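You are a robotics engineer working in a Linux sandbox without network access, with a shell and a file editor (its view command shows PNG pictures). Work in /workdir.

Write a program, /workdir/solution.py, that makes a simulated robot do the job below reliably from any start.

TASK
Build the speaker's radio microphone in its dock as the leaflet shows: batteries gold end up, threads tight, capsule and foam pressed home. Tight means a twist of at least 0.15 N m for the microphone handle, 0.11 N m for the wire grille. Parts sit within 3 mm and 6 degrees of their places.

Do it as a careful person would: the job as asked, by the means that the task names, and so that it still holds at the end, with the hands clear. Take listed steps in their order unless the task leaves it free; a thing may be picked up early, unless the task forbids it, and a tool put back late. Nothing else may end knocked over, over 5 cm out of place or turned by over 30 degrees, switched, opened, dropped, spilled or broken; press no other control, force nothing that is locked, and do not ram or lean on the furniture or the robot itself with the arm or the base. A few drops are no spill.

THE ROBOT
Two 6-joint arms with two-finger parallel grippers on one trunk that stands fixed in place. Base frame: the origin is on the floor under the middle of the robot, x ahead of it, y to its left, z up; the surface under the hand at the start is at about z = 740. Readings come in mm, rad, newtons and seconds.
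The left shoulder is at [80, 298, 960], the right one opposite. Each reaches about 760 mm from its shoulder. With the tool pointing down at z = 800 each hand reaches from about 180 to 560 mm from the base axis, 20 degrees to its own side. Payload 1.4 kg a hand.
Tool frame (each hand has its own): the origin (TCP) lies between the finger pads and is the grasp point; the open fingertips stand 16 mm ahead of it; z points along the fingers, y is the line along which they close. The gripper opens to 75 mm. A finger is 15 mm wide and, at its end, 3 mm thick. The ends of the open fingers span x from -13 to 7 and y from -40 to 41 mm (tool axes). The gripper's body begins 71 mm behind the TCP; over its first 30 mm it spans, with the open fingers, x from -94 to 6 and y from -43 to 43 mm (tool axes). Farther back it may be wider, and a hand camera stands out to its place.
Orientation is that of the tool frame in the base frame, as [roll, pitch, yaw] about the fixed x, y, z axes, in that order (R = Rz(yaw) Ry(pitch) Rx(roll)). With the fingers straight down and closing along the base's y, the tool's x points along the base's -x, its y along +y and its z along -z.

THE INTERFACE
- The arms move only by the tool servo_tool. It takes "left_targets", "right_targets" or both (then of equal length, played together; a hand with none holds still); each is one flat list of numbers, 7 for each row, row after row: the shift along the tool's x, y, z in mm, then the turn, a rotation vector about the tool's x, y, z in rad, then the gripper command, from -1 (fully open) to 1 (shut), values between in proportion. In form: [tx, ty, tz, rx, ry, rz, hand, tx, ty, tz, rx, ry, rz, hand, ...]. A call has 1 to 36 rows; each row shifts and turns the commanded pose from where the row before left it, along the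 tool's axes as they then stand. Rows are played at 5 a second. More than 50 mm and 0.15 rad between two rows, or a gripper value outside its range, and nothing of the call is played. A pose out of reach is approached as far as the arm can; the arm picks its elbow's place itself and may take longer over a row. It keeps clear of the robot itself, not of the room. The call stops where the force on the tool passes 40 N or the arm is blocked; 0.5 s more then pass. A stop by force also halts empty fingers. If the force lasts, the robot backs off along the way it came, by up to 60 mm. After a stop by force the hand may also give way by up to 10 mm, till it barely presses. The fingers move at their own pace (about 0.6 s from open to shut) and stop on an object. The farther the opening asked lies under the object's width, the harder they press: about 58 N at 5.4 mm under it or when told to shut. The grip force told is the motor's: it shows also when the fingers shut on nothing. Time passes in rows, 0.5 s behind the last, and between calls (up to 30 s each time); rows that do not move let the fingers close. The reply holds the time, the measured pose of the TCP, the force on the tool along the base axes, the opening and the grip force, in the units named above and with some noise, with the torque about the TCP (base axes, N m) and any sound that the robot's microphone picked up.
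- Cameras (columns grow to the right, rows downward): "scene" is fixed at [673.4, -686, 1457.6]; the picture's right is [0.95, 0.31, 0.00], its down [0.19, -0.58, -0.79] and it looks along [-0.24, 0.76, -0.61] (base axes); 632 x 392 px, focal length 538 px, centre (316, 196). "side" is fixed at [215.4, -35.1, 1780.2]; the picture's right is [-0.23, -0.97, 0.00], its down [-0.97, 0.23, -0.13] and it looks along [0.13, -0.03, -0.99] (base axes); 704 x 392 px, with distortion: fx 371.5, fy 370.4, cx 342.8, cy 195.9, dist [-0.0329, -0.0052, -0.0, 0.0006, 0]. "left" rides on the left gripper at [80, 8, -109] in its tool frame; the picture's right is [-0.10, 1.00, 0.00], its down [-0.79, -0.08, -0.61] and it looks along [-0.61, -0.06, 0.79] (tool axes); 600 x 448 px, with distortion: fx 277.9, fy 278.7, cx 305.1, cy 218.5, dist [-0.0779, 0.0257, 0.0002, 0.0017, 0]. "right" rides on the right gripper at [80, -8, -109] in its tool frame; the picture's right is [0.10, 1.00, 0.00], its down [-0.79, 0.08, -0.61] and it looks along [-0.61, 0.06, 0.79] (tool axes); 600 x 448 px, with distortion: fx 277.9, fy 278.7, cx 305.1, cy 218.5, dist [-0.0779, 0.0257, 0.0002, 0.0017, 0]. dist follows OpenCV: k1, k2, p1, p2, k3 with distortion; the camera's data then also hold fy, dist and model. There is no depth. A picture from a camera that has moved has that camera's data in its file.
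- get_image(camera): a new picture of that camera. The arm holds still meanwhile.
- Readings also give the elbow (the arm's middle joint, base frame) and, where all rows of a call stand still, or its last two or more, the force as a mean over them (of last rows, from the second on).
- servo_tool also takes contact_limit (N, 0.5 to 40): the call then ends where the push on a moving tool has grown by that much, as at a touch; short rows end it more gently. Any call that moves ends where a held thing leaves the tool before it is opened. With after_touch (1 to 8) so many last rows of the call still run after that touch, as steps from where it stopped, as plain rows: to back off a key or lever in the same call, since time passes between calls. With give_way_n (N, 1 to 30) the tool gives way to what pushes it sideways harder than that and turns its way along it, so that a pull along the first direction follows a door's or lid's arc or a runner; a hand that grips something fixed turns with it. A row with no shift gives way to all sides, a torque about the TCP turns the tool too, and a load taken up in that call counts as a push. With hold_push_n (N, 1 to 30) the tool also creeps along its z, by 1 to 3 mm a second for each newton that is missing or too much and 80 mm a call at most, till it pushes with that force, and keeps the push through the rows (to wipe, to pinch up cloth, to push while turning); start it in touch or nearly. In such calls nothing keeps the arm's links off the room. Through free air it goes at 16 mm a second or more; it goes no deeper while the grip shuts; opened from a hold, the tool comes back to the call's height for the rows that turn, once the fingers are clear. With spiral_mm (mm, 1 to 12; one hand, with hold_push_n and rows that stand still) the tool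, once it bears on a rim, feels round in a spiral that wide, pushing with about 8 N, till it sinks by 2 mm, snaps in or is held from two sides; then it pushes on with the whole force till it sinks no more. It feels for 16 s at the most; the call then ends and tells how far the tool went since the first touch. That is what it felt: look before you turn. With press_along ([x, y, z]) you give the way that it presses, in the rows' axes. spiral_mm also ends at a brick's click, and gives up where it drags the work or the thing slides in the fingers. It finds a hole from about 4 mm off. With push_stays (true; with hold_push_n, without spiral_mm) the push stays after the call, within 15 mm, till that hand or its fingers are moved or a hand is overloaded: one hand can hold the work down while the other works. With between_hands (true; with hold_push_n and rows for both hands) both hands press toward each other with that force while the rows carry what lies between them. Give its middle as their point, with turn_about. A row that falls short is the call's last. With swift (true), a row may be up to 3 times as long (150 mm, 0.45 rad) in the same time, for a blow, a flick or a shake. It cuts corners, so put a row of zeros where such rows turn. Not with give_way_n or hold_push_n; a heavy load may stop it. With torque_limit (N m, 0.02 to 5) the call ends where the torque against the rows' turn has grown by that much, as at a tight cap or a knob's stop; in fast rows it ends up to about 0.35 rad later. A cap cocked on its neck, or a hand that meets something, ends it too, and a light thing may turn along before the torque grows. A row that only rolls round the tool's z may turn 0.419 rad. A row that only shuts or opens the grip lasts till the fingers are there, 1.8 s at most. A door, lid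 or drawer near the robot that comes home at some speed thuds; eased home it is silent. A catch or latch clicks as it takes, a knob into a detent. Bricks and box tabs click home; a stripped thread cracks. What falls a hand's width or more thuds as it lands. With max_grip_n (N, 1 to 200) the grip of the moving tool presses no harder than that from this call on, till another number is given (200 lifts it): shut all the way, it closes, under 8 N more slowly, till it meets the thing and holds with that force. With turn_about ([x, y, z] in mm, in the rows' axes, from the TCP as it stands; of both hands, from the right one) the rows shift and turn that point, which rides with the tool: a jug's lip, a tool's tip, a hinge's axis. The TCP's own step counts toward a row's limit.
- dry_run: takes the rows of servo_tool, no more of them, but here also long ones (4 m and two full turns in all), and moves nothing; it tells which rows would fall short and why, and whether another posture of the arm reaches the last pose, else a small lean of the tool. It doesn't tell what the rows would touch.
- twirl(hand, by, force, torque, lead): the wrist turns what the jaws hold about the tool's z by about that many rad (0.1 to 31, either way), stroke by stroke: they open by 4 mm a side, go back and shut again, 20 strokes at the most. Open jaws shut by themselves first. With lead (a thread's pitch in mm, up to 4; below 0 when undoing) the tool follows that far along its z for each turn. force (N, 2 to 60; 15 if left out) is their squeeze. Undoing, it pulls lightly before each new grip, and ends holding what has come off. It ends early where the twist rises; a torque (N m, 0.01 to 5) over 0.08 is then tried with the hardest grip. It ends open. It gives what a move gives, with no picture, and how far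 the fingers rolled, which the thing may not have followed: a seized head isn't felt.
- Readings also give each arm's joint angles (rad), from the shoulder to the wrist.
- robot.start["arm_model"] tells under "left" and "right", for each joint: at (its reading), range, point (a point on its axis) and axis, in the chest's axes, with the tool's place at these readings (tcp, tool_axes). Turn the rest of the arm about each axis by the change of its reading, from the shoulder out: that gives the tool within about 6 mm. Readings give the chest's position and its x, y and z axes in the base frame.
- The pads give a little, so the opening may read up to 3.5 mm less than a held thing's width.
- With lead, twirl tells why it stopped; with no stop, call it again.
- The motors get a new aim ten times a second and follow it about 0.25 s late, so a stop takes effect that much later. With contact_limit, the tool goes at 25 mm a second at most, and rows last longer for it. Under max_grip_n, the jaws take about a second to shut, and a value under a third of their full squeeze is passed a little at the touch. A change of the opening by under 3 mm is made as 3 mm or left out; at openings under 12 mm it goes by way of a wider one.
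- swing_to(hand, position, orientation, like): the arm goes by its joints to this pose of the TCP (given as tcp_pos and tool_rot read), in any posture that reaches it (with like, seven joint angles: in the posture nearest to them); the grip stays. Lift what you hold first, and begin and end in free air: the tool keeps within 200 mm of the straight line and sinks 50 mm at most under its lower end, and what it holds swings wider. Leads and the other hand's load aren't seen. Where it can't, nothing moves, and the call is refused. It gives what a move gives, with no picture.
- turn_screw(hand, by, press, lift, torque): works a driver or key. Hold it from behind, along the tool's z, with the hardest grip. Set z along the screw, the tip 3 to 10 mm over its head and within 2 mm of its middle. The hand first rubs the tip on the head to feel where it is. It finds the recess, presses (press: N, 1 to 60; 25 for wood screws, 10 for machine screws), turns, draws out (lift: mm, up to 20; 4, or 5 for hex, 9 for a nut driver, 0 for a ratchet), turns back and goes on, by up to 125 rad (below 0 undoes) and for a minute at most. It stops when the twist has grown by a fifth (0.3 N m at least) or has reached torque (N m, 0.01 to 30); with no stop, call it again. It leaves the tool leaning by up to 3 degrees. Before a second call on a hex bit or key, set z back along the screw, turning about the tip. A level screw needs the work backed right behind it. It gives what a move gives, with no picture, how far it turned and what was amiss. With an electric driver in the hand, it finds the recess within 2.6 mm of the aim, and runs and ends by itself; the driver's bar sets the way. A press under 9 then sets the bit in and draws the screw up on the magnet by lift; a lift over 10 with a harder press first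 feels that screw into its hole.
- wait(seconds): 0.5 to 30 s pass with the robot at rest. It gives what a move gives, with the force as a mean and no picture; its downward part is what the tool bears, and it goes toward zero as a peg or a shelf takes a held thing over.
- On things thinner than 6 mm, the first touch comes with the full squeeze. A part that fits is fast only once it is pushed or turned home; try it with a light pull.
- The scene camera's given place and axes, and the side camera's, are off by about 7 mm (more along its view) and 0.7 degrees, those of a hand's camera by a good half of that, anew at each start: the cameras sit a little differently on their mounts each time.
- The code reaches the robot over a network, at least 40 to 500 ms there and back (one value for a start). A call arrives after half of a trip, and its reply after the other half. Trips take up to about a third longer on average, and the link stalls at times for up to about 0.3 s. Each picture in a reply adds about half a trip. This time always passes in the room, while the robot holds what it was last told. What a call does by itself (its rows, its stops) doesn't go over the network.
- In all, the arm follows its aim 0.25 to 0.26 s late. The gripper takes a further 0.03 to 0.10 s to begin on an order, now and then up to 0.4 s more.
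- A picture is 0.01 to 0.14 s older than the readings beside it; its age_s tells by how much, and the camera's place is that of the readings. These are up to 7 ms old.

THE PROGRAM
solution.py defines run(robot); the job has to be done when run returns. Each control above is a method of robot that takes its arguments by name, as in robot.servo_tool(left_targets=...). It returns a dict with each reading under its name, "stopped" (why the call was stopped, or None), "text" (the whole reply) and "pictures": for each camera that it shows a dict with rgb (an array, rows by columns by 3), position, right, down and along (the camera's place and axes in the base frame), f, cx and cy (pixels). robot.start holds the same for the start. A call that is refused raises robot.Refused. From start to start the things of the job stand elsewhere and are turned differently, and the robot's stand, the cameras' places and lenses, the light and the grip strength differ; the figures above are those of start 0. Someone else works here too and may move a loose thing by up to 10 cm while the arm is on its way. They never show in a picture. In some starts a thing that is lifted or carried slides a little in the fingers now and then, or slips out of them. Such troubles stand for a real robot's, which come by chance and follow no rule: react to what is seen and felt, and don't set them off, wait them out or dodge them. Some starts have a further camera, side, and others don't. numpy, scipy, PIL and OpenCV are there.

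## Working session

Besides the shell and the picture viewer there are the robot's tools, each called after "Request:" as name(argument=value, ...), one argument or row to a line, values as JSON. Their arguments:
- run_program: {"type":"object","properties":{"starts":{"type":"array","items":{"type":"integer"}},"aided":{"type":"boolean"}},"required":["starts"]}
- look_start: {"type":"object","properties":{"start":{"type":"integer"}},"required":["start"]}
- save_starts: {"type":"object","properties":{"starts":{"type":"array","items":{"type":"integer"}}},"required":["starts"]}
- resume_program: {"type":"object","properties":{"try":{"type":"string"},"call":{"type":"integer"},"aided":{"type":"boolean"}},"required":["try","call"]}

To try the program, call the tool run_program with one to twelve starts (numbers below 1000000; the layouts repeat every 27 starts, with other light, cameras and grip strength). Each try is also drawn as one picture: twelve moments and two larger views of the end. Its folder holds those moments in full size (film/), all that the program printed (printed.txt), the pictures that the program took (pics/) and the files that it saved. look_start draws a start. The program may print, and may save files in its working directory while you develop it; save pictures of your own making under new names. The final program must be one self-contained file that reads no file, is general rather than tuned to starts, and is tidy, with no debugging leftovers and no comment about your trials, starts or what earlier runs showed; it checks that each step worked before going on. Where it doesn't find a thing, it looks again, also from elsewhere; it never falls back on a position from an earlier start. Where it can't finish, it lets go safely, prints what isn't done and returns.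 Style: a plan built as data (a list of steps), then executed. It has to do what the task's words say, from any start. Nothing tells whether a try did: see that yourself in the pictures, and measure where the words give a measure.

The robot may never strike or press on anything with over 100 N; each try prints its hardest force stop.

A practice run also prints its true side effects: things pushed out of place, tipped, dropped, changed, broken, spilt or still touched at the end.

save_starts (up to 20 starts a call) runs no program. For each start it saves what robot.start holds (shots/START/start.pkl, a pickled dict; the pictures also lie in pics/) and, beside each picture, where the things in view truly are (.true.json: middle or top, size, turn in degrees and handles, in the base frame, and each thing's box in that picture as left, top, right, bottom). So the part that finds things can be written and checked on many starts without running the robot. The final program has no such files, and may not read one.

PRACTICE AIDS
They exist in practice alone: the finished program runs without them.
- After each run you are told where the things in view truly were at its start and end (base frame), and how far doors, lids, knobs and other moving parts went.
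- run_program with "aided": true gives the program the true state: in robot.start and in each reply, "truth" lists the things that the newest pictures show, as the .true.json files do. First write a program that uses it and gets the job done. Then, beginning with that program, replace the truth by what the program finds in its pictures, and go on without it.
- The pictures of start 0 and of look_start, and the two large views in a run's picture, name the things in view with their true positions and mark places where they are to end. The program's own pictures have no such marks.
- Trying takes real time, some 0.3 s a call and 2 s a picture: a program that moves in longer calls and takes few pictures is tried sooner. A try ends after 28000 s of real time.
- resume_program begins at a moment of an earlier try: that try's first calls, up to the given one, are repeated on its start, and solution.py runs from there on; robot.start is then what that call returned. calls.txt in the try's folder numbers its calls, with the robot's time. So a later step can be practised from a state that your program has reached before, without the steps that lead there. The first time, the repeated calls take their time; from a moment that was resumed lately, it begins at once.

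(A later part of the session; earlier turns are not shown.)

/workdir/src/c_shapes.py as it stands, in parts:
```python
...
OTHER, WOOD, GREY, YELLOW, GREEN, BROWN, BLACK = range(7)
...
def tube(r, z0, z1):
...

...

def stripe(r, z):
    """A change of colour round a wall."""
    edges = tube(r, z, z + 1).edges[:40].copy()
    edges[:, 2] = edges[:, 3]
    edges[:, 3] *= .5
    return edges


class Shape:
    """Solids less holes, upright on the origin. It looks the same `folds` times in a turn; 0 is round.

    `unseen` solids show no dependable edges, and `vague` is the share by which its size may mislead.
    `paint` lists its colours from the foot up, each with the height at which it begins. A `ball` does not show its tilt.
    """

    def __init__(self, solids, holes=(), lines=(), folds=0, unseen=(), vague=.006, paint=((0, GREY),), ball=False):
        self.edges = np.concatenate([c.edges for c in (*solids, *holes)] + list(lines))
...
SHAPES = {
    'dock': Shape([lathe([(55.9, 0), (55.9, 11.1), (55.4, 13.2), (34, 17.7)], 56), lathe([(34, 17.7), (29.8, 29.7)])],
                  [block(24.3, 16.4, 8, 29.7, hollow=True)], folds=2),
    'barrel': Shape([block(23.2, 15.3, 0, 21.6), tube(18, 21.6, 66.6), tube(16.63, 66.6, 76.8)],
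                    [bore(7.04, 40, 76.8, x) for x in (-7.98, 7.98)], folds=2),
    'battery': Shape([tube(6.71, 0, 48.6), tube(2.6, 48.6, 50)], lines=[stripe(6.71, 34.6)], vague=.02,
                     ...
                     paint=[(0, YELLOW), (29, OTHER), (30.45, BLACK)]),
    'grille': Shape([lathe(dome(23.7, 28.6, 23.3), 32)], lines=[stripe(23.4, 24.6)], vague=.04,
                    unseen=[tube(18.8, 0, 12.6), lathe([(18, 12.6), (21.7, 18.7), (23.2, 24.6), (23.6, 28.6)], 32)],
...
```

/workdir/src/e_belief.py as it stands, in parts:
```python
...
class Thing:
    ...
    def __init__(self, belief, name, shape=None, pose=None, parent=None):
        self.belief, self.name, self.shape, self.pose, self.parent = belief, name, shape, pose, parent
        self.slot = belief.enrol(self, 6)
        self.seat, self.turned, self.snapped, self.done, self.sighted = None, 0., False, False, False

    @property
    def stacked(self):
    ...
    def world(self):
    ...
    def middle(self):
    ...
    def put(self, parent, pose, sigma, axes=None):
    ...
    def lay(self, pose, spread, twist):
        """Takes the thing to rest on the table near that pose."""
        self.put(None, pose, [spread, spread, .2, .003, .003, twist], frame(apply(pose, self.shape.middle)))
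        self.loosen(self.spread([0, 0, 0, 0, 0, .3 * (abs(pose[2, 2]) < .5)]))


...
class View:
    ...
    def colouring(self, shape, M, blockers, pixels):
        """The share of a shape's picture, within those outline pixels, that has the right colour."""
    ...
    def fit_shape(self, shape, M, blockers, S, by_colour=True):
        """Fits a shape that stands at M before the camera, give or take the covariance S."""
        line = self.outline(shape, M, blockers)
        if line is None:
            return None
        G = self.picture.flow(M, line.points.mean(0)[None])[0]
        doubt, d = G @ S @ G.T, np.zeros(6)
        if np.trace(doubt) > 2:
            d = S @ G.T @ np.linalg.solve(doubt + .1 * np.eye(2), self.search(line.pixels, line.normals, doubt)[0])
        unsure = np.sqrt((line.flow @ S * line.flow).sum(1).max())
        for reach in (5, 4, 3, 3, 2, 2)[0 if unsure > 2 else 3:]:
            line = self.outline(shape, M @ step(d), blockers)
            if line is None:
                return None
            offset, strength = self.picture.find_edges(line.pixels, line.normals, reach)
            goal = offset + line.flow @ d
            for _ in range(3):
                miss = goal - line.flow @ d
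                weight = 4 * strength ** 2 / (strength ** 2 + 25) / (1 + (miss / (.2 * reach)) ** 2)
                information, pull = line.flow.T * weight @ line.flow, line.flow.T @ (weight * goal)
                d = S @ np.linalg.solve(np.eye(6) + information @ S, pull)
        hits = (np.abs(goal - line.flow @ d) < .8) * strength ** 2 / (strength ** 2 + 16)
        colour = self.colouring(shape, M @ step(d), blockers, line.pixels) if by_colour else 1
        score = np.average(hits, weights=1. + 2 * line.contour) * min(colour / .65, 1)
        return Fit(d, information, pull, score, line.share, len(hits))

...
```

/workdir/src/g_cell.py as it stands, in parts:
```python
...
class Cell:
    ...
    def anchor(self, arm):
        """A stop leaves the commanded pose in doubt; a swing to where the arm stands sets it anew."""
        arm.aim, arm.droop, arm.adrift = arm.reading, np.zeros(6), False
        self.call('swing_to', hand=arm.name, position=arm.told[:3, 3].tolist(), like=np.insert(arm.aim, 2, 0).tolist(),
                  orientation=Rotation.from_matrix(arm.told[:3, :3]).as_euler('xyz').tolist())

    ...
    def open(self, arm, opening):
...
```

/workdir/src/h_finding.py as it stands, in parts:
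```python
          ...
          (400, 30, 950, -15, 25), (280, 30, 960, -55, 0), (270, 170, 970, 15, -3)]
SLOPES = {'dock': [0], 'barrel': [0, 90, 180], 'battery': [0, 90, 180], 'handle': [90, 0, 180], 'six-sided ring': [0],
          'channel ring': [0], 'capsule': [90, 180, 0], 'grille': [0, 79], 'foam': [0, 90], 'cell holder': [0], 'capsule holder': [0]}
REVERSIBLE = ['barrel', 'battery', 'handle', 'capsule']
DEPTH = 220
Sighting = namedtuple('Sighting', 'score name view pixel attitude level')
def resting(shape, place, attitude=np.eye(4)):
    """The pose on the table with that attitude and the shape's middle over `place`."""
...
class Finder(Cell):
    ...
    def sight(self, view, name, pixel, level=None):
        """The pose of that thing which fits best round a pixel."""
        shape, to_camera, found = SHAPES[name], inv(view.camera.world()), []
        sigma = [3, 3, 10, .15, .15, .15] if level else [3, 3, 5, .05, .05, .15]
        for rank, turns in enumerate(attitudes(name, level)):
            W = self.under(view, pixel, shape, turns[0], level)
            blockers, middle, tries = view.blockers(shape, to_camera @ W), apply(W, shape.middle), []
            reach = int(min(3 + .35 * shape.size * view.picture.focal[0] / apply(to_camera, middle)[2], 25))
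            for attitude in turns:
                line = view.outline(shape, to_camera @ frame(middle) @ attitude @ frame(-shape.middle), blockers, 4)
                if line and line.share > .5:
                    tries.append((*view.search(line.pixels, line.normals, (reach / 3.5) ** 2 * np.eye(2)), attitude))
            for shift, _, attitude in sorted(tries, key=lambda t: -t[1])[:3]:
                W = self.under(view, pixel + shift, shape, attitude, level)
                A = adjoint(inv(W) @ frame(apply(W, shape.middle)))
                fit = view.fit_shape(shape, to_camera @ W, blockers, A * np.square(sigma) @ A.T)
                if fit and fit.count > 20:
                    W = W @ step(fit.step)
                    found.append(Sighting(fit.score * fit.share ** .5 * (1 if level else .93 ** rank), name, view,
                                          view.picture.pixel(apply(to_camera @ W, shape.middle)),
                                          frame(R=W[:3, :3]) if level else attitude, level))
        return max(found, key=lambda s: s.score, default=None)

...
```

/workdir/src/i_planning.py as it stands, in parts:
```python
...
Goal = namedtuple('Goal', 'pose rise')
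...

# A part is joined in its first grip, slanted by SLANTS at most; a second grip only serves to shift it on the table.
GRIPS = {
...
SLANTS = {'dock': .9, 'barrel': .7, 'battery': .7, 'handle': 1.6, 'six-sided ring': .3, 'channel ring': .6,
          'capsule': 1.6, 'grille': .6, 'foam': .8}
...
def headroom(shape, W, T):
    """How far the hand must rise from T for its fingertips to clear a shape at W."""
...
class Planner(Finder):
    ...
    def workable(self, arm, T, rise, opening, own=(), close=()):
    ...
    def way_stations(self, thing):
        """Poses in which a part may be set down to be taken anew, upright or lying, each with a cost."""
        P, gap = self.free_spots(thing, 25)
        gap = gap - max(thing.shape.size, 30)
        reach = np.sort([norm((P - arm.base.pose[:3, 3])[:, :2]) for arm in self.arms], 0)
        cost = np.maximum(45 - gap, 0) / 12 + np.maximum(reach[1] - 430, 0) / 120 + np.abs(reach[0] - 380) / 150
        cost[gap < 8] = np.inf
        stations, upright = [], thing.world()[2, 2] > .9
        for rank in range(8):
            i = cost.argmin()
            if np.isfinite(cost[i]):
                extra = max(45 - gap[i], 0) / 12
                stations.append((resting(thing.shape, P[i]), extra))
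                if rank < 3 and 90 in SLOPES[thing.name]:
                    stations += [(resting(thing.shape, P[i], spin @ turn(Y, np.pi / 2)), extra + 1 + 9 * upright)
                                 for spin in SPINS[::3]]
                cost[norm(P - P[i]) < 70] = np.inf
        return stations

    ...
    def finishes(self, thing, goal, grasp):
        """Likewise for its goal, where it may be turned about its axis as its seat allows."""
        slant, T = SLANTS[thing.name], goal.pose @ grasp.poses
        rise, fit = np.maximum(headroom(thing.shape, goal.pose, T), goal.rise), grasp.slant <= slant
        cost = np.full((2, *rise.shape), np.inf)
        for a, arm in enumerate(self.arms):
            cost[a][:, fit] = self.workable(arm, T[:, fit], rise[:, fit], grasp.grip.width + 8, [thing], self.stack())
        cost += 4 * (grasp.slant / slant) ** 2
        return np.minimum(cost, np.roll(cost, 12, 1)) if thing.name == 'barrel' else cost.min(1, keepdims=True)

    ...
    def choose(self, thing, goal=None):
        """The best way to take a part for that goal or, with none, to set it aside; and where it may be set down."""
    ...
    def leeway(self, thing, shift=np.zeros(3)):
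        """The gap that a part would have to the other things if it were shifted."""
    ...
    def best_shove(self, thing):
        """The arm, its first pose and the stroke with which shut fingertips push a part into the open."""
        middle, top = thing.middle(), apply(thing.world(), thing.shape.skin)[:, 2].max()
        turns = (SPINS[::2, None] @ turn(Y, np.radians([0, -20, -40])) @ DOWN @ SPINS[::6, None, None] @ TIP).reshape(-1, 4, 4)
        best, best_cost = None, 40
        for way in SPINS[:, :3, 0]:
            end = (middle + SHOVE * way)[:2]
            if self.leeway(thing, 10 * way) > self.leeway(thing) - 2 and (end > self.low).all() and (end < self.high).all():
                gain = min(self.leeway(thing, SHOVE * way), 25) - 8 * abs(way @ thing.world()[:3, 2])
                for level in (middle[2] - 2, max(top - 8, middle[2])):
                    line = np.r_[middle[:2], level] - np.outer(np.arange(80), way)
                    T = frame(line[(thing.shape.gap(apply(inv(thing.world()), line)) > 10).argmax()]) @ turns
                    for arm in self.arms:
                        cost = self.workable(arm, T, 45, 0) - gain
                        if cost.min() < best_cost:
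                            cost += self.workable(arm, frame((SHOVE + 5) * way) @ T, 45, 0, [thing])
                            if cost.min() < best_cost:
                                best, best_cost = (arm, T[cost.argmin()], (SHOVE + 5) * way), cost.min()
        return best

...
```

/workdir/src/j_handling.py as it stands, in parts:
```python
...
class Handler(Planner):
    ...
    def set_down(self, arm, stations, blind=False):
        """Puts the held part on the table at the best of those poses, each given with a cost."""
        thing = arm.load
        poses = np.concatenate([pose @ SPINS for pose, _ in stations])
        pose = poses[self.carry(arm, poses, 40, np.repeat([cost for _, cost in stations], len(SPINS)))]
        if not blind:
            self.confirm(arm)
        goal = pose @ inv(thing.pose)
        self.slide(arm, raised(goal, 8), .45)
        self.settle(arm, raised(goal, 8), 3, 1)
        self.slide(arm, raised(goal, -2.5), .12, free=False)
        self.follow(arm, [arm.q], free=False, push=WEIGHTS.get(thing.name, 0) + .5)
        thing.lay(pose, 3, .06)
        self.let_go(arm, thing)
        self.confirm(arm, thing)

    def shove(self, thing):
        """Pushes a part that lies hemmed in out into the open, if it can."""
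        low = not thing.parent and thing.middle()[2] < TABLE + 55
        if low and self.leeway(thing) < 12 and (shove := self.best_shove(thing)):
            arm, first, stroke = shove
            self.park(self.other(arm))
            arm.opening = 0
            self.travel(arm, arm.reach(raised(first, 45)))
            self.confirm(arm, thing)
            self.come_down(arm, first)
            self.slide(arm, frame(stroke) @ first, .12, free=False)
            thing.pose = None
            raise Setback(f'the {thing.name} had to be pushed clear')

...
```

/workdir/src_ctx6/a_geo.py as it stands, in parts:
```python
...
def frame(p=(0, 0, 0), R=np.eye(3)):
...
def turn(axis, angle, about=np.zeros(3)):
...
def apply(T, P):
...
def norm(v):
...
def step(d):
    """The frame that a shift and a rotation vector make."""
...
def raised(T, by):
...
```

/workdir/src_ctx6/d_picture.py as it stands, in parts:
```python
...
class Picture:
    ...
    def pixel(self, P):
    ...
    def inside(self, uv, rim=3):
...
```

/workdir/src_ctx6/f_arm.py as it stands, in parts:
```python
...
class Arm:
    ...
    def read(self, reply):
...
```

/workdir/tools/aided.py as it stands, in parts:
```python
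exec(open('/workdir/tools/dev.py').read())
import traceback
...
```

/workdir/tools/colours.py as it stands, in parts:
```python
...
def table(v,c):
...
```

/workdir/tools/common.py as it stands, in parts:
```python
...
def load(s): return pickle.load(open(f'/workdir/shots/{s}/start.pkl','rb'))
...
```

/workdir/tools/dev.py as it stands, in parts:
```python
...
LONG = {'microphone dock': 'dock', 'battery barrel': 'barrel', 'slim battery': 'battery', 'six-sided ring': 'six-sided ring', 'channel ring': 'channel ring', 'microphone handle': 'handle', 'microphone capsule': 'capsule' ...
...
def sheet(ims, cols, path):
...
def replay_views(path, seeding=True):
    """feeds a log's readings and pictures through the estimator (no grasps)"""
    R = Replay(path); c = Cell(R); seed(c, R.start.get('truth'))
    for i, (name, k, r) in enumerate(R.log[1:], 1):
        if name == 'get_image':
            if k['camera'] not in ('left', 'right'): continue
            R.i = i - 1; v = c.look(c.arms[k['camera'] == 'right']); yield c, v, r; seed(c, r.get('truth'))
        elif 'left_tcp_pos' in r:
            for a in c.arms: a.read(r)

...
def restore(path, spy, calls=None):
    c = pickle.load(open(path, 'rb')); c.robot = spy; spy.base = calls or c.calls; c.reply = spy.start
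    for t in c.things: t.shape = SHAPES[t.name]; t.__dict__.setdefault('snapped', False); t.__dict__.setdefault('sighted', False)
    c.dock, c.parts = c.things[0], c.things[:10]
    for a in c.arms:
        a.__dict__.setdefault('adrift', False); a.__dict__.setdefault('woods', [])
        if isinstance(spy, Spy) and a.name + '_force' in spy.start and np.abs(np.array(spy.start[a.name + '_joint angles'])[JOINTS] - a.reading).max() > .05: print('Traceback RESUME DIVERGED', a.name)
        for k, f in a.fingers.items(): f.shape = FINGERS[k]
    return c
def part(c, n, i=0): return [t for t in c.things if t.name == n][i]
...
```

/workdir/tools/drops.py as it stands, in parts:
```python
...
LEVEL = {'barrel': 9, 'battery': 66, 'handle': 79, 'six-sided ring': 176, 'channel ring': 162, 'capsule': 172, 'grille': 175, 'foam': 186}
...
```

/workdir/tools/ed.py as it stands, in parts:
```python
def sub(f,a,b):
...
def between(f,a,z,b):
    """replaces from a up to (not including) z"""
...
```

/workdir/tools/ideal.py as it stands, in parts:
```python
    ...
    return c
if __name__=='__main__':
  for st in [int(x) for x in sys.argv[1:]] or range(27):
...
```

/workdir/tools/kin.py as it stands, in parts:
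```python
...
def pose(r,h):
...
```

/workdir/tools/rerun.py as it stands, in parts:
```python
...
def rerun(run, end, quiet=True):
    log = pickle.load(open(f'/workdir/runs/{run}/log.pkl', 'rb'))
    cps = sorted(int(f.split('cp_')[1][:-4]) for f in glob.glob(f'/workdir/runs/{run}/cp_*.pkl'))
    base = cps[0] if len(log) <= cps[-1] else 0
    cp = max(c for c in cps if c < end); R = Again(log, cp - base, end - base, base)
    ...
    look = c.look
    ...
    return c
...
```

Request:
run_program(
  starts=[8,9],
  aided=true,
)

```text
start 8: the program ran to its end; ended at 1485 s after 838 calls; force stops 0; side effects: none; picture: runs/036_start8/film.png
truly, at the start (base frame, mm): microphone dock middle [412.0, 84.0, 755.0], turned 96.0 degrees; battery barrel middle [510.0, 72.0, 778.0], turned -91.0 degrees; slim battery middle [332.0, -41.0, 765.0], turned 50.0 degrees; slim battery middle [498.0, 226.0, 765.0], turned -16.0 degrees; six-sided ring middle [571.0, 331.0, 744.0], turned 148.0 degrees; channel ring middle [627.0, -7.0, 744.0], turned 49.0 degrees; microphone handle middle [413.0, 411.0, 760.0], turned 168.0 degrees; microphone capsule middle [604.0, -75.0, 751.0], turned -109.0 degrees; wire grille middle [391.0, -129.0, 766.0], turned 130.0 degrees; foam windscreen middle [594.0, 79.0, 763.0], turned 3.0 degrees; cell holder middle [398.0, 263.0, 753.0], turned -90.0 degrees; folded blue t-shirt middle [389.0, -387.0, 769.0], turned -89.0 degrees; folded blue t-shirt middle [385.0, -385.0, 749.0], turned -91.0 degrees; capsule holder middle [398.0, -22.0, 748.0], turned -90.0 degrees; pizza box inner wall middle [426.0, 518.0, 741.0], turned to 0.0 degrees (shut 90.0, open 0.0); pizza box wall top middle [426.0, 546.0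, 741.0], turned to -0.0 degrees (shut 90.0, open 0.0)
truly, at the end (base frame, mm): microphone dock middle [347.0, 92.0, 755.0], turned 165.0 degrees; battery barrel middle [486.0, 429.0, 778.0], turned 16.0 degrees; slim battery middle [332.0, -41.0, 765.0], turned 50.0 degrees; slim battery middle [378.0, -123.0, 765.0], turned 76.0 degrees; six-sided ring middle [508.0, 311.0, 744.0], turned 90.0 degrees; channel ring middle [519.0, 128.0, 744.0], turned 49.0 degrees; microphone handle middle [342.0, 422.0, 759.0], turned -90.0 degrees; microphone capsule middle [505.0, -13.0, 751.0], turned -3.0 degrees; wire grille middle [425.0, -155.0, 766.0], turned 17.0 degrees; foam windscreen middle [506.0, -111.0, 763.0], turned -27.0 degrees; capsule holder middle [399.0, -24.0, 748.0], turned -89.0 degrees; folded blue t-shirt middle [385.0, -385.0, 749.0], turned -91.0 degrees; folded blue t-shirt middle [389.0, -387.0, 769.0], turned -89.0 degrees; cell holder middle [398.0, 262.0, 753.0], turned -90.0 degrees; leaflet middle [773.0, 113.0, 873.0], turned -90.0 degrees
truly, parts that move: pizza box inner wall turns from 90 (shut) to 0 (open) degrees: 0 at the start, 0 to 0 on the way, 0 at the end; pizza box wall top turns from 90 (shut) to 0 (open) degrees: -0 at the start, -0 to -0 on the way, -0 at the end; pizza box left front ear turns from 90 (shut) to 0 (open) degrees: -0 at the start, -0 to -0 on the way, -0 at the end; pizza box front wall turns from 90 (shut) to 0 (open) degrees: -0 at the start, -0 to -0 on the way, -0 at the end; pizza box left side turns from 90 (shut) to 0 (open) degrees: 0 at the start, 0 to 0 on the way, 0 at the end; pizza box right front ear turns from 90 (shut) to 0 (open) degrees: -0 at the start, -0 to -0 on the way, -0 at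 the end

start 9: the program ran to its end; ended at 1320 s after 763 calls; force stops 0; side effects: none; picture: runs/036_start9/film.png
truly, at the start (base frame, mm): microphone dock middle [478.0, -66.0, 755.0], turned -176.0 degrees; battery barrel middle [331.0, 242.0, 778.0], turned 42.0 degrees; slim battery middle [437.0, -189.0, 765.0], turned -153.0 degrees; slim battery middle [568.0, -75.0, 765.0], turned -150.0 degrees; six-sided ring middle [528.0, 63.0, 744.0], turned 75.0 degrees; channel ring middle [307.0, -12.0, 744.0], turned -76.0 degrees; microphone handle middle [476.0, 194.0, 760.0], turned -67.0 degrees; microphone capsule middle [590.0, -159.0, 751.0], turned 86.0 degrees; wire grille middle [303.0, -272.0, 766.0], turned -32.0 degrees; foam windscreen middle [475.0, -286.0, 763.0], turned 20.0 degrees; cell holder middle [348.0, 113.0, 753.0], turned -90.0 degrees; folded blue t-shirt middle [339.0, -537.0, 769.0], turned -89.0 degrees; folded blue t-shirt middle [335.0, -535.0, 749.0], turned -91.0 degrees; pizza box inner wall middle [376.0, 368.0, 741.0], turned to 0.0 degrees (shut 90.0, open 0.0); capsule holder middle [348.0, -172.0, 748.0], turned -90.0 degrees; pizza box wall top middle [376.0, 396.0, 741.0], turned to -0.0 degrees (shut 90.0, open 0.0)
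truly, at the end (base frame, mm): microphone dock middle [364.0, -77.0, 755.0], turned -76.0 degrees; battery barrel middle [516.0, 285.0, 778.0], turned -106.0 degrees; slim battery middle [440.0, -219.0, 765.0], turned -63.0 degrees; slim battery middle [568.0, -75.0, 765.0], turned -150.0 degrees; six-sided ring middle [481.0, 44.0, 744.0], turned -125.0 degrees; channel ring middle [513.0, -160.0, 744.0], turned 180.0 degrees; microphone handle middle [479.0, 176.0, 792.0], turned -79.0 degrees; microphone capsule middle [410.0, -280.0, 756.0], turned 108.0 degrees; wire grille middle [306.0, -317.0, 766.0], turned 91.0 degrees; foam windscreen middle [511.0, -280.0, 763.0], turned 145.0 degrees; pizza box right front ear middle [488.0, 424.0, 741.0], turned to -0.0 degrees (shut 90.0, open 0.0); dip middle [578.0, 428.0, 763.0], turned -90.0 degrees; pizza box inner wall middle [376.0, 368.0, 741.0], turned to 0.0 degrees (shut 90.0, open 0.0); pizza box wall top middle [376.0, 396.0, 741.0], turned to -0.0 degrees (shut 90.0, open 0.0); pizza box front wall middle [376.0, 424.0, 741.0], turned to -0.0 degrees (shut 90.0, open 0.0); cell holder middle [348.0, 113.0, 753.0], turned -90.0 degrees
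truly, parts that move: pizza box inner wall turns from 90 (shut) to 0 (open) degrees: 0 at the start, 0 to 0 on the way, 0 at the end; pizza box wall top turns from 90 (shut) to 0 (open) degrees: -0 at the start, -0 to -0 on the way, -0 at the end; pizza box left front ear turns from 90 (shut) to 0 (open) degrees: -0 at the start, -0 to -0 on the way, -0 at the end; pizza box front wall turns from 90 (shut) to 0 (open) degrees: -0 at the start, -0 to -0 on the way, -0 at the end; pizza box right front ear turns from 90 (shut) to 0 (open) degrees: -0 at the start, -0 to -0 on the way, -0 at the end; pizza box left side turns from 90 (shut) to 0 (open) degrees: 0 at the start, 0 to 0 on the way, 0 at the end; pizza box left back ear turns from 90 (shut) to 0 (open) degrees: 0 at the start, 0 to 0 on the way, 0 at the end
```

```bash
cd /workdir; grep -h "^CYCLE\|Traceback" runs/036_start8/out.txt | cut -c7-200; echo; grep -h "^CYCLE\|Traceback" runs/036_start9/out.txt | cut -c7-200
```

```text
[46] six-sid d46 h62 | l1 rec9/1s  | true [568, 333, 744] t0 err [-1.  0.  0.] t0
[70] six-sid d175 h145 | l1 rec9/1s  | true [534, 231, 744] t0 err [0. 2. 0.] t0
[93] six-sid d0 hNone | l1 OK | true [508, 311, 744] t0 err [-1.  2.  0.] t0
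[110] foam d16 h48 | l3 rec9/1s  | true [593, 80, 763] t0 err [0. 2. 1.] t0
[128] foam d59 h78 | l3 rec11/1s  | true [590, 81, 763] t0 err [1. 3. 1.] t0
[148] foam d0 hNone | l3 OK | true [506, -111, 763] t0 err [2. 1. 1.] t0
[166] capsule d61 h69 | l14 rec10/1s  | true [604, -73, 752] t90 err [ 2.  1. -1.] t90
[187] capsule d100 h101 | l14 rec12/1s  | true [631, -52, 752] t90 err [ 3.  2. -1.] t90
[214] capsule d0 hNone | r12 OK | true [505, -13, 751] t90 err [1. 1. 0.] t90
[236] handle d79 h97 | l5 rec9/2s  | true [379, 406, 760] t89 err [-1.  0. -1.] t90
[256] handle d109 h109 | l5 rec9/1s  | true [396, 362, 760] t89 err [-1.  1. -1.] t90
[275] handle d0 hNone | l9 OK | true [342, 422, 759] t89 err [-1.  2.  0.] t90
[292] barrel d285 hNone | l1 OK | true [486, 428, 778] t0 err [-1.  1.  1.] t0
[312] barrel d118 h120 | l1 rec9/4s  | true [558, 422, 758] t90 err [ 1. -0.  0.] t90
[332] barrel d0 hNone | l*19 l*19 l*10 l1 OK | true [486, 429, 778] t0 err [-1.  1.  1.] t0
[406] channel d42 h55 | l*13 l3 rec9/1s  | true [521, 118, 744] t0 err [ 0. -1.  0.] t0
[442] channel d52 h56 | l3 rec9/1s  | true [519, 118, 744] t0 err [ 1. -1.  0.] t0
[459] channel d0 hNone | l3 OK | true [519, 128, 744] t0 err [0. 0. 0.] t0
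[478] grille d232 h166 | l1 rec9/2s  | true [328, -12, 765] t119 err [ 2. -1. -1.] t79
[497] grille d47 hNone | l*10 <the grille is not where it should be> rec36/9s <no hand can take the grille> rec7/1s <no hand can take the grille> rec35/14s <no hand can take the grille> rec7/1s 
[602] grille d0 hNone | <no hand can take the grille> rec7/1s <no hand can take the grille> rec7/1s <no hand can take the grille> rec7/1s <no hand can take the grille> rec7/1s  | true [424, -154
[630] battery d62 h93 | l1 rec9/1s  | true [496, 227, 765] t0 err [-0. -1.  0.] t0
[650] battery d75 h99 | l1 rec11/1s  | true [524, 197, 747] t90 err [ 1. -1. -0.] t90
[671] battery d0 hNone | l*21 r*20 r*20 r*20 r*20 r*20 r*20 l*20 <the battery does not come into a fit grasp> rec8/1s l1 OK | true [378, -123, 765] t0 err [-0. -1.  0.] t0

[51] six-sid d36 h64 | l2 rec9/2s  | true [529, 62, 744] t0 err [1. 1. 0.] t0
[74] six-sid d102 h116 | l2 rec9/1s  | true [515, 34, 744] t0 err [0. 1. 0.] t0
[97] six-sid d0 hNone | l2 OK | true [479, 56, 744] t0 err [0. 1. 0.] t0
[116] handle d191 h122 | l3 rec9/2s  | true [483, 123, 760] t89 err [-0.  2. -1.] t90
[136] handle d26 h62 | l3 rec9/2s  | true [485, 123, 759] t90 err [-2.  2.  0.] t90
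[153] handle d0 hNone | l3 OK | true [479, 176, 792] t0 err [-1.  2.  1.] t0
[172] grille d54 h85 | r1 rec9/2s  | true [383, -276, 766] t140 err [ 7.  1. -2.] t79
[190] grille d227 hNone | r6 <the grille is not where it should be> rec7/1s r1 <the grille is not where it should be> rec17/2s <no hand can take the grille> rec7/1s r1 <the grille is not where i
[257] grille d0 hNone | <no hand can take the grille> rec7/1s <no hand can take the grille> rec7/1s <no hand can take the grille> rec7/1s <no hand can take the grille> rec7/1s  | true [388, -281
[285] channel d222 h221 | r3 rec9/1s  | true [360, -70, 775] t0 err [ 0. -0. -0.] t0
[305] channel d35 h89 | r4 rec9/1s  | true [357, -71, 775] t0 err [ 1.  1. -1.] t1
[322] channel d0 hNone | r5 OK | true [513, -160, 744] t0 err [1. 1. 0.] t0
[339] capsule d49 h61 | r13 rec37/8s  | true [584, -160, 752] t90 err [ 2.  3. -0.] t90
[386] capsule d142 h105 | r6 rec9/1s  | true [564, -196, 752] t90 err [ 2.  1. -0.] t90
[405] capsule d0 hNone | r8 <the capsule is not where it should be> rec63/26s <no hand can take the capsule> rec35/15s r*2 r5 <the capsule is not where it should be> rec7/1s <no hand can take th
[564] battery d42 h80 | r1 rec9/1s  | true [436, -189, 765] t0 err [1. 0. 0.] t0
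[582] battery d16 h68 | r1 rec9/1s  | true [434, -189, 765] t0 err [ 1. -0.  0.] t0
[599] battery d0 hNone | r1 OK | true [440, -219, 765] t0 err [1. 1. 1.] t0
[616] foam d118 h125 | r1 rec9/1s  | true [499, -244, 763] t0 err [2. 2. 1.] t0
[636] foam d119 h126 | r1 rec9/1s  | true [496, -243, 763] t0 err [2. 0. 1.] t0
[655] foam d0 hNone | r1 OK | true [511, -280, 763] t0 err [2. 1. 1.] t0
[673] barrel d107 h155 | l1 rec9/3s  | true [364, 234, 778] t0 err [-2.  1.  1.] t0
[694] barrel d162 h159 | l1 rec9/3s  | true [467, 297, 758] t90 err [-2.  3.  0.] t90
[713] barrel d0 hNone | l*19 l*10 l1 OK | true [516, 285, 778] t0 err [-2.  2.  1.] t0
```

```bash
cd /workdir && rm -f view/a.png && cat > tools/peek.py <<'E'
# crops round a true thing in a run's pictures: peek.py RUN name first last [size]
exec(open('/workdir/tools/dev.py').read())
def crops(run,name,a,b,half=45,out=260,most=8):
    log=pickle.load(open(f'/workdir/runs/{run}/log.pkl','rb')); ims=[]
    for i,(n,k,r) in enumerate(log):
        if n=='get_image' and a<=i<=b:
            d=r['pictures'][k['camera']]; p=Picture(d,[])
            for t in r['truth']:
                if LONG.get(t['name'])==name:
                    C=frame(d['position'],np.transpose([d['right'],d['down'],d['along']])); Q=apply(inv(C),np.array(t['centre'],float)); u=p.pixel(Q)
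                    if p.inside(u,20) and len(ims)<most:
                        h=int(half*p.focal[0]/Q[2])+22; im=cv2.getRectSubPix((255*(p.rgb/255.)**.7).astype(np.uint8),(2*h,2*h),tuple(map(float,u)))
                        im=cv2.resize(im,(out,out),interpolation=cv2.INTER_CUBIC); cv2.putText(im,'%d t%d y%d'%(i,t['tilt'],t['yaw']),(3,14),0,.5,(255,255,0),1); ims.append(im)
    return ims
if __name__=='__main__':
    ims=[]
    for a in sys.argv[1:]:
        run,name,i,j,*m=a.split(','); ims+=crops(run,name,int(i),int(j),30,300,int(m[0]) if m else 5)
    sheet(ims,5,'/workdir/view/a.png')
E
python3 tools/peek.py 036_start8,grille,488,502 036_start8,grille,503,630 036_start9,grille,180,197 036_start9,grille,198,260; grep -n "grille" runs/036_start8/out.txt | grep "est" | sed -n 4,12p | cut -c1-170
```

```text
195:  [499] l w67.6 grille:0.48/139/1.0 est [325.6  -1.3 763.2] t79.0 y72 | [328.0, -12.0, 765.0] t119 y134.0 z[729.0, 801.0]
196:  [503] l w67.6 grille:0.62/113/1.0 est [325.3  -1.4 763. ] t79.0 y72 | [328.0, -12.0, 765.0] t119 y134.0 z[729.0, 801.0]
197:  [506] l w47.0 grille:0.61/99/0.9 est [321.8   0.4 811. ] t78.8 y73 | [325.0, -10.0, 813.0] t118 y134.0 z[777.0, 849.0]
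198:  [508] l w47.0 grille:0.41/100/0.9 est [ 361.8 -109.3  800.8] t0.8 y15 | [365.0, -120.0, 802.0] t50 y93.0 z[759.0, 845.0]
199:  [517] l w63.2 grille:0.00/87/1.0 est [ 361.9 -113.   766. ] t0.0 y15 | [424.0, -154.0, 766.0] t159 y17.0 z[730.0, 802.0]
```

View /workdir/view/a.png

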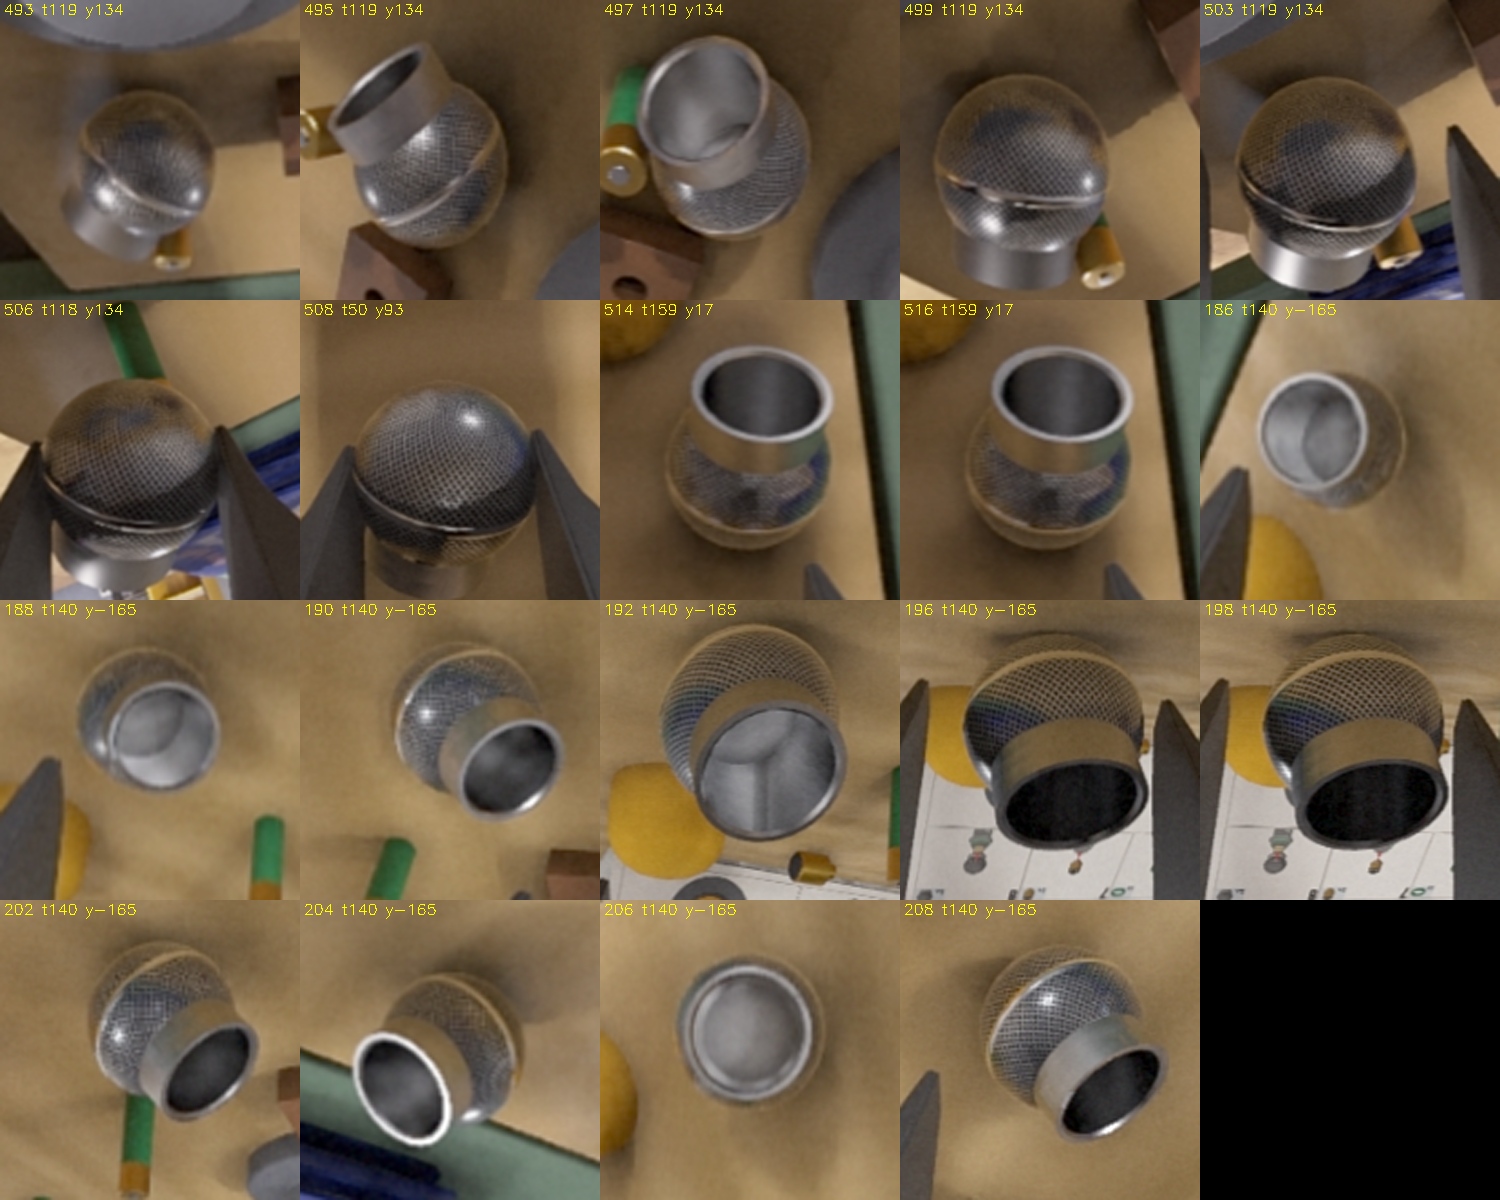

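```bash
cd /workdir && awk '/checkpoint 405 /{f=1} /checkpoint 564 /{f=0} f' runs/036_start9/out.txt | grep -v checkpoint | cut -c1-170; awk '/checkpoint 671 /{f=1} f' runs/036_start8/out.txt | grep -v checkpoint | cut -c1-150 | head -22
```

```text
  pick capsule right cost 8.3 opening 42 direct True
  [407] r w42.6 capsule:0.71/101/1.0 est [ 570.7 -197.5  751.2] t90.0 y-115 | [564.0, -196.0, 752.0] t90 y155.0 z[736.0, 767.0]
  [410] r w42.6 capsule:0.75/127/1.0 est [ 570.8 -197.5  751.3] t90.1 y-115 | [564.0, -196.0, 752.0] t90 y155.0 z[736.0, 767.0]
  [413] r w21.6 capsule:0.76/105/0.8 est [ 570.3 -196.5  792.5] t91.1 y-112 | [564.0, -195.0, 793.0] t90 y155.0 z[777.0, 809.0]
  [416] r w21.6 capsule:0.69/106/0.8 est [ 402.8 -279.7  794.9] t89.1 y87 | [397.0, -277.0, 795.0] t88 y89.0 z[780.0, 811.0]
  [425] r w38.9 capsule:0.03/101/1.0 est [ 397.7 -281.   751.2] t90.0 y90 | [388.0, -280.0, 753.0] t97 y92.0 z[737.0, 768.0]
setback the capsule is not where it should be
  [426] review at [ 397.7 -281.   751.2]
  [488] survey: 27 views, missing []
setback no hand can take the capsule
  [489] review at [ 294.7 -129.8  760. ]
  [523] survey: 15 views, missing []
  pick grille right cost 1.7 opening 67 direct False
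  [525] r w67.9 grille:0.61/140/1.0 est [ 368.  -283.   763.6] t78.9 y178 | [360.0, -280.0, 763.0] t78 y91.0 z[728.0, 798.0]
  [530] r w67.9 grille:0.64/118/1.0 est [ 362.5 -283.   763.5] t78.9 y-177 | [360.0, -280.0, 763.0] t78 y91.0 z[728.0, 798.0]
  [537] r w47.6 grille:0.82/108/0.9 est [ 362.5 -281.9  818.7] t79.5 y-178 | [360.0, -278.0, 818.0] t78 y89.0 z[783.0, 854.0]
  [539] r w47.6 grille:0.73/108/0.9 est [ 315.6 -318.   802. ] t0.4 y165 | [310.0, -314.0, 798.0] t7 y91.0 z[768.0, 827.0]
  [545] r w63.7 grille:0.61/87/1.0 est [ 312.4 -321.   765.9] t0.0 y165 | [306.0, -317.0, 766.0] t0 y91.0 z[740.0, 792.0]
  pick capsule right cost 4.9 opening 42 direct True
  [550] r w43.0 capsule:0.12/90/1.0 est [ 399.9 -281.2  751.2] t90.0 y-57 | [410.0, -280.0, 756.0] t180 y108.0 z[740.0, 773.0]
setback the capsule is not where it should be
  [551] review at [ 399.9 -281.2  751.2]
  [557] survey: 3 views, missing []
setback no hand can take the capsule
  [558] review at [ 417.6 -282.6  755.3]
  [564] survey: 3 views, missing []
CYCLE [405] capsule d0 hNone | r8 <the capsule is not where it should be> rec63/26s <no hand can take the capsule> rec35/15s r*2 r5 <the capsule is not where it should be
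  pick battery left cost 20.7 opening 33 direct False
  [673] l w34.8 battery:0.66/101/1.0 est [521.  206.3 746.7] t90.0 y144 | [524.0, 197.0, 747.0] t90 y53.0 z[738.0, 756.0]
  [676] l w34.8 battery:0.73/114/1.0 est [520.9 206.2 746.7] t90.1 y144 | [524.0, 197.0, 747.0] t90 y53.0 z[738.0, 756.0]
  [679] l w13.0 battery:0.89/77/0.7 est [519.6 206.2 786.3] t91.5 y146 | [524.0, 197.0, 786.0] t90 y54.0 z[776.0, 796.0]
  [681] l w13.0 battery:0.90/77/0.7 est [ 374.9 -112.9  788.7] t90.1 y94 | [380.0, -122.0, 788.0] t88 y-2.0 z[778.0, 799.0]
  [687] l w29.0 battery:0.64/105/1.0 est [ 372.9 -114.3  746.7] t90.0 y90 | [378.0, -123.0, 747.0] t90 y0.0 z[737.0, 757.0]
  pick battery right cost 20.3 opening 33 direct False
  [690] r w33.1 battery:0.70/108/1.0 est [ 372.9 -114.2  746.7] t90.0 y90 | [378.0, -123.0, 747.0] t90 y0.0 z[737.0, 757.0]
  [693] r w33.1 battery:0.68/134/1.0 est [ 372.9 -114.2  746.7] t90.0 y-90 | [378.0, -123.0, 747.0] t90 y0.0 z[737.0, 757.0]
  [696] r w13.0 battery:0.92/112/0.8 est [ 371.5 -114.5  787.7] t92.9 y84 | [376.0, -124.0, 787.0] t90 y1.0 z[777.0, 797.0]
  [699] r w13.0 battery:0.91/113/0.8 est [ 372.9 -115.9  788. ] t90.4 y-99 | [378.0, -125.0, 787.0] t88 y177.0 z[776.0, 798.0]
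  [705] r w29.0 battery:0.62/108/1.0 est [ 373.2 -112.8  746.7] t90.0 y-90 | [378.0, -122.0, 747.0] t90 y-180.0 z[737.0, 757.0]
  pick battery right cost 20.4 opening 33 direct False
  [707] r w33.1 battery:0.72/101/1.0 est [ 373.2 -112.7  746.7] t90.0 y90 | [378.0, -122.0, 747.0] t90 y-180.0 z[737.0, 757.0]
  [710] r w33.1 battery:0.68/124/1.0 est [ 373.2 -112.8  746.7] t89.9 y90 | [378.0, -122.0, 747.0] t90 y-180.0 z[737.0, 757.0]
  [713] r w13.3 battery:0.79/79/0.6 est [ 373.7 -111.8  787. ] t88.4 y77 | [378.0, -121.0, 787.0] t90 y-180.0 z[777.0, 797.0]
  [715] r w13.3 battery:0.77/79/0.6 est [ 374.5 -114.7  786.5] t89.9 y50 | [379.0, -124.0, 786.0] t91 y-179.0 z[776.0, 797.0]
  [721] r w29.3 battery:0.66/102/1.0 est [ 372.1 -113.3  746.7] t90.0 y-90 | [377.0, -123.0, 747.0] t90 y-179.0 z[738.0, 757.0]
  pick battery right cost 20.4 opening 33 direct False
  [723] r w33.1 battery:0.64/101/1.0 est [ 372.2 -113.4  746.7] t90.0 y-90 | [377.0, -123.0, 747.0] t90 y-179.0 z[738.0, 757.0]
  [726] r w33.1 battery:0.69/125/1.0 est [ 372.2 -113.4  746.7] t90.0 y90 | [377.0, -123.0, 747.0] t90 y-179.0 z[738.0, 757.0]
  [729] r w13.3 battery:0.74/79/0.6 est [ 370.8 -112.7  787.6] t88.1 y89 | [375.0, -122.0, 788.0] t90 y180.0 z[778.0, 797.0]
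```

```bash
cd /workdir && python3 - <<'E'
exec(open('tools/ed.py').read())
f='src/c_shapes.py'
between(f,'def stripe(r, z):','class Shape:','''def stripe(r, z):
    """A change of colour round a wall."""
    edges = tube(r, z, z + 1).edges[:40].copy()
    edges[:, 2] = edges[:, 3]
    edges[:, 3] *= .5
    return edges


def sole(r):
    """A circle on the foot, which shows from below only."""
    edges = tube(r, 0, 1).edges[:40].copy()
    edges[:, 3] = .5 * edges[:, 2]
    return edges


''')
sub(f,"lines=[stripe(23.4, 24.6)], vague=.04,","lines=[stripe(23.4, 24.6), sole(18.8), sole(15.6)], vague=.04,")
f='src/e_belief.py'
sub(f,'''        self.put(None, pose, [spread, spread, .2, .003, .003, twist], frame(apply(pose, self.shape.middle)))
''','''        lean = .003 + .2 * abs(pose[2, 2]) * norm(pose[:2, 2])
        self.put(None, pose, [spread, spread, .2, lean, lean, twist], frame(apply(pose, self.shape.middle)))
''')
sub(f,'''        colour = self.colouring(shape, M @ step(d), blockers, line.pixels) if by_colour else 1
''','''        fallen = shape.ball and (self.camera.world() @ M)[2, 2] < .7
        colour = self.colouring(shape, M @ step(d), blockers, line.pixels) if by_colour else 1
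        colour = max(colour, .6 * (fallen and OTHER in shape.colours))
''')
f='src/h_finding.py'
between(f,"SLOPES = ","REVERSIBLE","""SLOPES = {'dock': [0], 'barrel': [0, 90, 180], 'battery': [0, 90, 180], 'handle': [90, 0, 180], 'six-sided ring': [0],
          'channel ring': [0], 'capsule': [90, 180, 0], 'grille': [0, 79, 100, 119, 140, 159, 180],
          'foam': [0, 90, 120, 150, 180], 'cell holder': [0], 'capsule holder': [0]}
""")
sub(f,"(1 if level else .93 ** rank)","(.93 if rank and not level else 1)")
f='src/i_planning.py'
sub(f,"# A part is joined in its first grip, slanted by SLANTS at most; a second grip only serves to shift it on the table.","# A part is joined in its first grip, slanted by SLANTS at most if that can be helped; a second grip only shifts it.")
sub(f,"fit = np.maximum(headroom(thing.shape, goal.pose, T), goal.rise), grasp.slant <= slant","fit = np.maximum(headroom(thing.shape, goal.pose, T), goal.rise), grasp.slant < 1.9")
sub(f,"cost += 4 * (grasp.slant / slant) ** 2","cost += np.where(grasp.slant > slant, 11 + 3 * (grasp.slant - slant), 4 * (grasp.slant / slant) ** 2)")
sub(f,'''                if rank < 3 and 90 in SLOPES[thing.name]:
                    stations += [(resting(thing.shape, P[i], spin @ turn(Y, np.pi / 2)), extra + 1 + 9 * upright)
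                                 for spin in SPINS[::3]]''','''                stations += [(resting(thing.shape, P[i], spin @ turn(Y, np.radians(slope))), extra + 1 + 9 * upright)
                             for spin in SPINS[::3] for slope in {79, 90, 119} & set(SLOPES[thing.name]) if rank < 3]''')
sub(f,'''        cost[gap < 8] = np.inf
''','''        cost += sum(3 * (norm((P - place)[:, :2]) < 50) for place in thing.stops) + np.where(gap < 8, np.inf, 0)
''')
sub(f,"for level in (middle[2] - 2, max(top - 8, middle[2])):","for extra, level in ((0, max(top - 7, middle[2])), (3, middle[2] - 2)):")
sub(f,"cost = self.workable(arm, T, 45, 0) - gain","cost = self.workable(arm, T, 45, 0) + extra - gain")
sub(f,"- 8 * abs(way @ thing.world()[:3, 2])","- 8 * abs(way @ thing.world()[:3, 2])")
sub('src/e_belief.py',"self.done, self.sighted = None, 0., False, False, False\n","self.done, self.sighted = None, 0., False, False, False\n        self.stops = []\n")
f='src/j_handling.py'
sub(f,"        thing.lay(pose, 3, .06)\n","        thing.lay(pose, 3, .06)\n        thing.stops.append(thing.middle())\n")
sub(f,'''        """Pushes a part that lies hemmed in out into the open, if it can."""
        low = not thing.parent and thing.middle()[2] < TABLE + 55
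        if low and self.leeway(thing) < 12 and (shove := self.best_shove(thing)):''','''        """Pushes a part that lies hemmed in out into the open, or tips one that stands on its head, if it can."""
        low = not thing.parent and thing.middle()[2] < TABLE + 55
        if low and (self.leeway(thing) < 12 or thing.pose[2, 2] < -.9) and (shove := self.best_shove(thing)):''')
sub('tools/dev.py',"t.__dict__.setdefault('sighted', False)","t.__dict__.setdefault('sighted', False); t.__dict__.setdefault('stops', [])")
E
cat > /tmp/t5.py <<'E'
exec(open('/workdir/tools/drops.py').read())
def load(run,cp):
    c=pickle.load(open(f'runs/{run}/cp_{cp}.pkl','rb'))
    for t in c.things: t.shape=SHAPES[t.name]; t.__dict__.setdefault('stops',[])
    return c
def show(c,t):
    t0=time.time(); ch,st=c.choose(t,Goal(raised(c.dock.world(),LEVEL[t.name]),40))
    print(t.name,t.middle(),'tilt %.0f'%np.degrees(np.arccos(t.pose[2,2])),'cost %.1f'%ch.cost,ch.direct,ch.arm and (ch.arm.name,'slant %.0f'%np.degrees(np.arccos(-ch.grasp[2,2])),'tilt %.0f'%np.degrees(np.arccos(-(t.pose@ch.grasp)[2,2]))),'%.1fs'%(time.time()-t0))
if __name__=='__main__':
  c=load('036_start8',671)
  for name,slopes in (('battery',[90,180]),('barrel',[90,180]),('capsule',[180]),('grille',[79,119,140,159,180]),('handle',[180])):
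    t=part(c,name); keep=t.pose
    for s in slopes:
        for yaw in (0,90,180,270)[:1 if s==180 else 4]:
            t.pose=resting(t.shape,[470,-190],turn(Z,np.radians(yaw))@turn(Y,np.radians(s))); print(yaw,end=' '); show(c,t)
    t.pose=keep
E
python3 /tmp/t5.py
```

```text
0 battery [ 470.  -190.   746.7] tilt 90 cost 21.0 False ('right', 'slant 90', 'tilt 0') 2.2s
90 battery [ 470.  -190.   746.7] tilt 90 cost 16.0 True ('right', 'slant 60', 'tilt 30') 2.5s
180 battery [ 470.  -190.   746.7] tilt 90 cost 16.2 True ('right', 'slant 60', 'tilt 30') 2.5s
270 battery [ 470.  -190.   746.7] tilt 90 cost 20.3 False ('right', 'slant 90', 'tilt 0') 2.5s
0 battery [ 470. -190.  765.] tilt 180 cost inf False None 2.4s
0 barrel [ 470. -190.  758.] tilt 90 cost 20.1 False ('right', 'slant 120', 'tilt 33') 2.2s
90 barrel [ 470. -190.  758.] tilt 90 cost 10.1 False ('right', 'slant 60', 'tilt 30') 1.9s
180 barrel [ 470. -190.  758.] tilt 90 cost 10.2 False ('right', 'slant 60', 'tilt 33') 1.9s
270 barrel [ 470. -190.  758.] tilt 90 cost 18.7 False ('right', 'slant 90', 'tilt 0') 2.1s
0 barrel [ 470.  -190.   778.4] tilt 180 cost 20.6 False ('right', 'slant 135', 'tilt 45') 2.0s
0 capsule [ 470.  -190.   755.2] tilt 180 cost inf False None 1.0s
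0 grille [ 470.  -190.   763.4] tilt 79 cost 16.8 False ('right', 'slant 120', 'tilt 43') 1.3s
90 grille [ 470.  -190.   763.4] tilt 79 cost 6.1 True ('left', 'slant 30', 'tilt 49') 0.4s
180 grille [ 470.  -190.   763.4] tilt 79 cost 6.9 True ('left', 'slant 30', 'tilt 54') 0.4s
270 grille [ 470.  -190.   763.4] tilt 79 cost 14.6 False ('right', 'slant 75', 'tilt 4') 1.3s
0 grille [ 470.  -190.   764.8] tilt 119 cost 19.6 False ('right', 'slant 120', 'tilt 13') 1.3s
90 grille [ 470.  -190.   764.8] tilt 119 cost 14.9 False ('right', 'slant 90', 'tilt 29') 1.3s
180 grille [ 470.  -190.   764.8] tilt 119 cost 16.1 False ('right', 'slant 90', 'tilt 32') 1.3s
270 grille [ 470.  -190.   764.8] tilt 119 cost 15.6 False ('right', 'slant 120', 'tilt 1') 1.2s
0 grille [ 470.  -190.   765.4] tilt 140 cost 22.5 False ('left', 'slant 120', 'tilt 49') 1.2s
90 grille [ 470.  -190.   765.4] tilt 140 cost 15.6 False ('right', 'slant 105', 'tilt 35') 1.2s
180 grille [ 470.  -190.   765.4] tilt 140 cost 16.4 False ('right', 'slant 105', 'tilt 37') 1.2s
270 grille [ 470.  -190.   765.4] tilt 140 cost 18.3 False ('right', 'slant 120', 'tilt 20') 1.2s
0 grille [ 470.  -190.   765.8] tilt 159 cost 25.7 False ('left', 'slant 135', 'tilt 49') 1.2s
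90 grille [ 470.  -190.   765.8] tilt 159 cost 16.1 False ('right', 'slant 120', 'tilt 40') 1.2s
180 grille [ 470.  -190.   765.8] tilt 159 cost 17.1 False ('right', 'slant 120', 'tilt 43') 1.2s
270 grille [ 470.  -190.   765.8] tilt 159 cost 25.8 False ('right', 'slant 135', 'tilt 49') 1.2s
0 grille [ 470. -190.  766.] tilt 180 cost 25.2 False ('right', 'slant 135', 'tilt 45') 1.2s
0 handle [ 470.  -190.   792.3] tilt 180 cost 13.5 False ('right', 'slant 120', 'tilt 60') 1.5s
```

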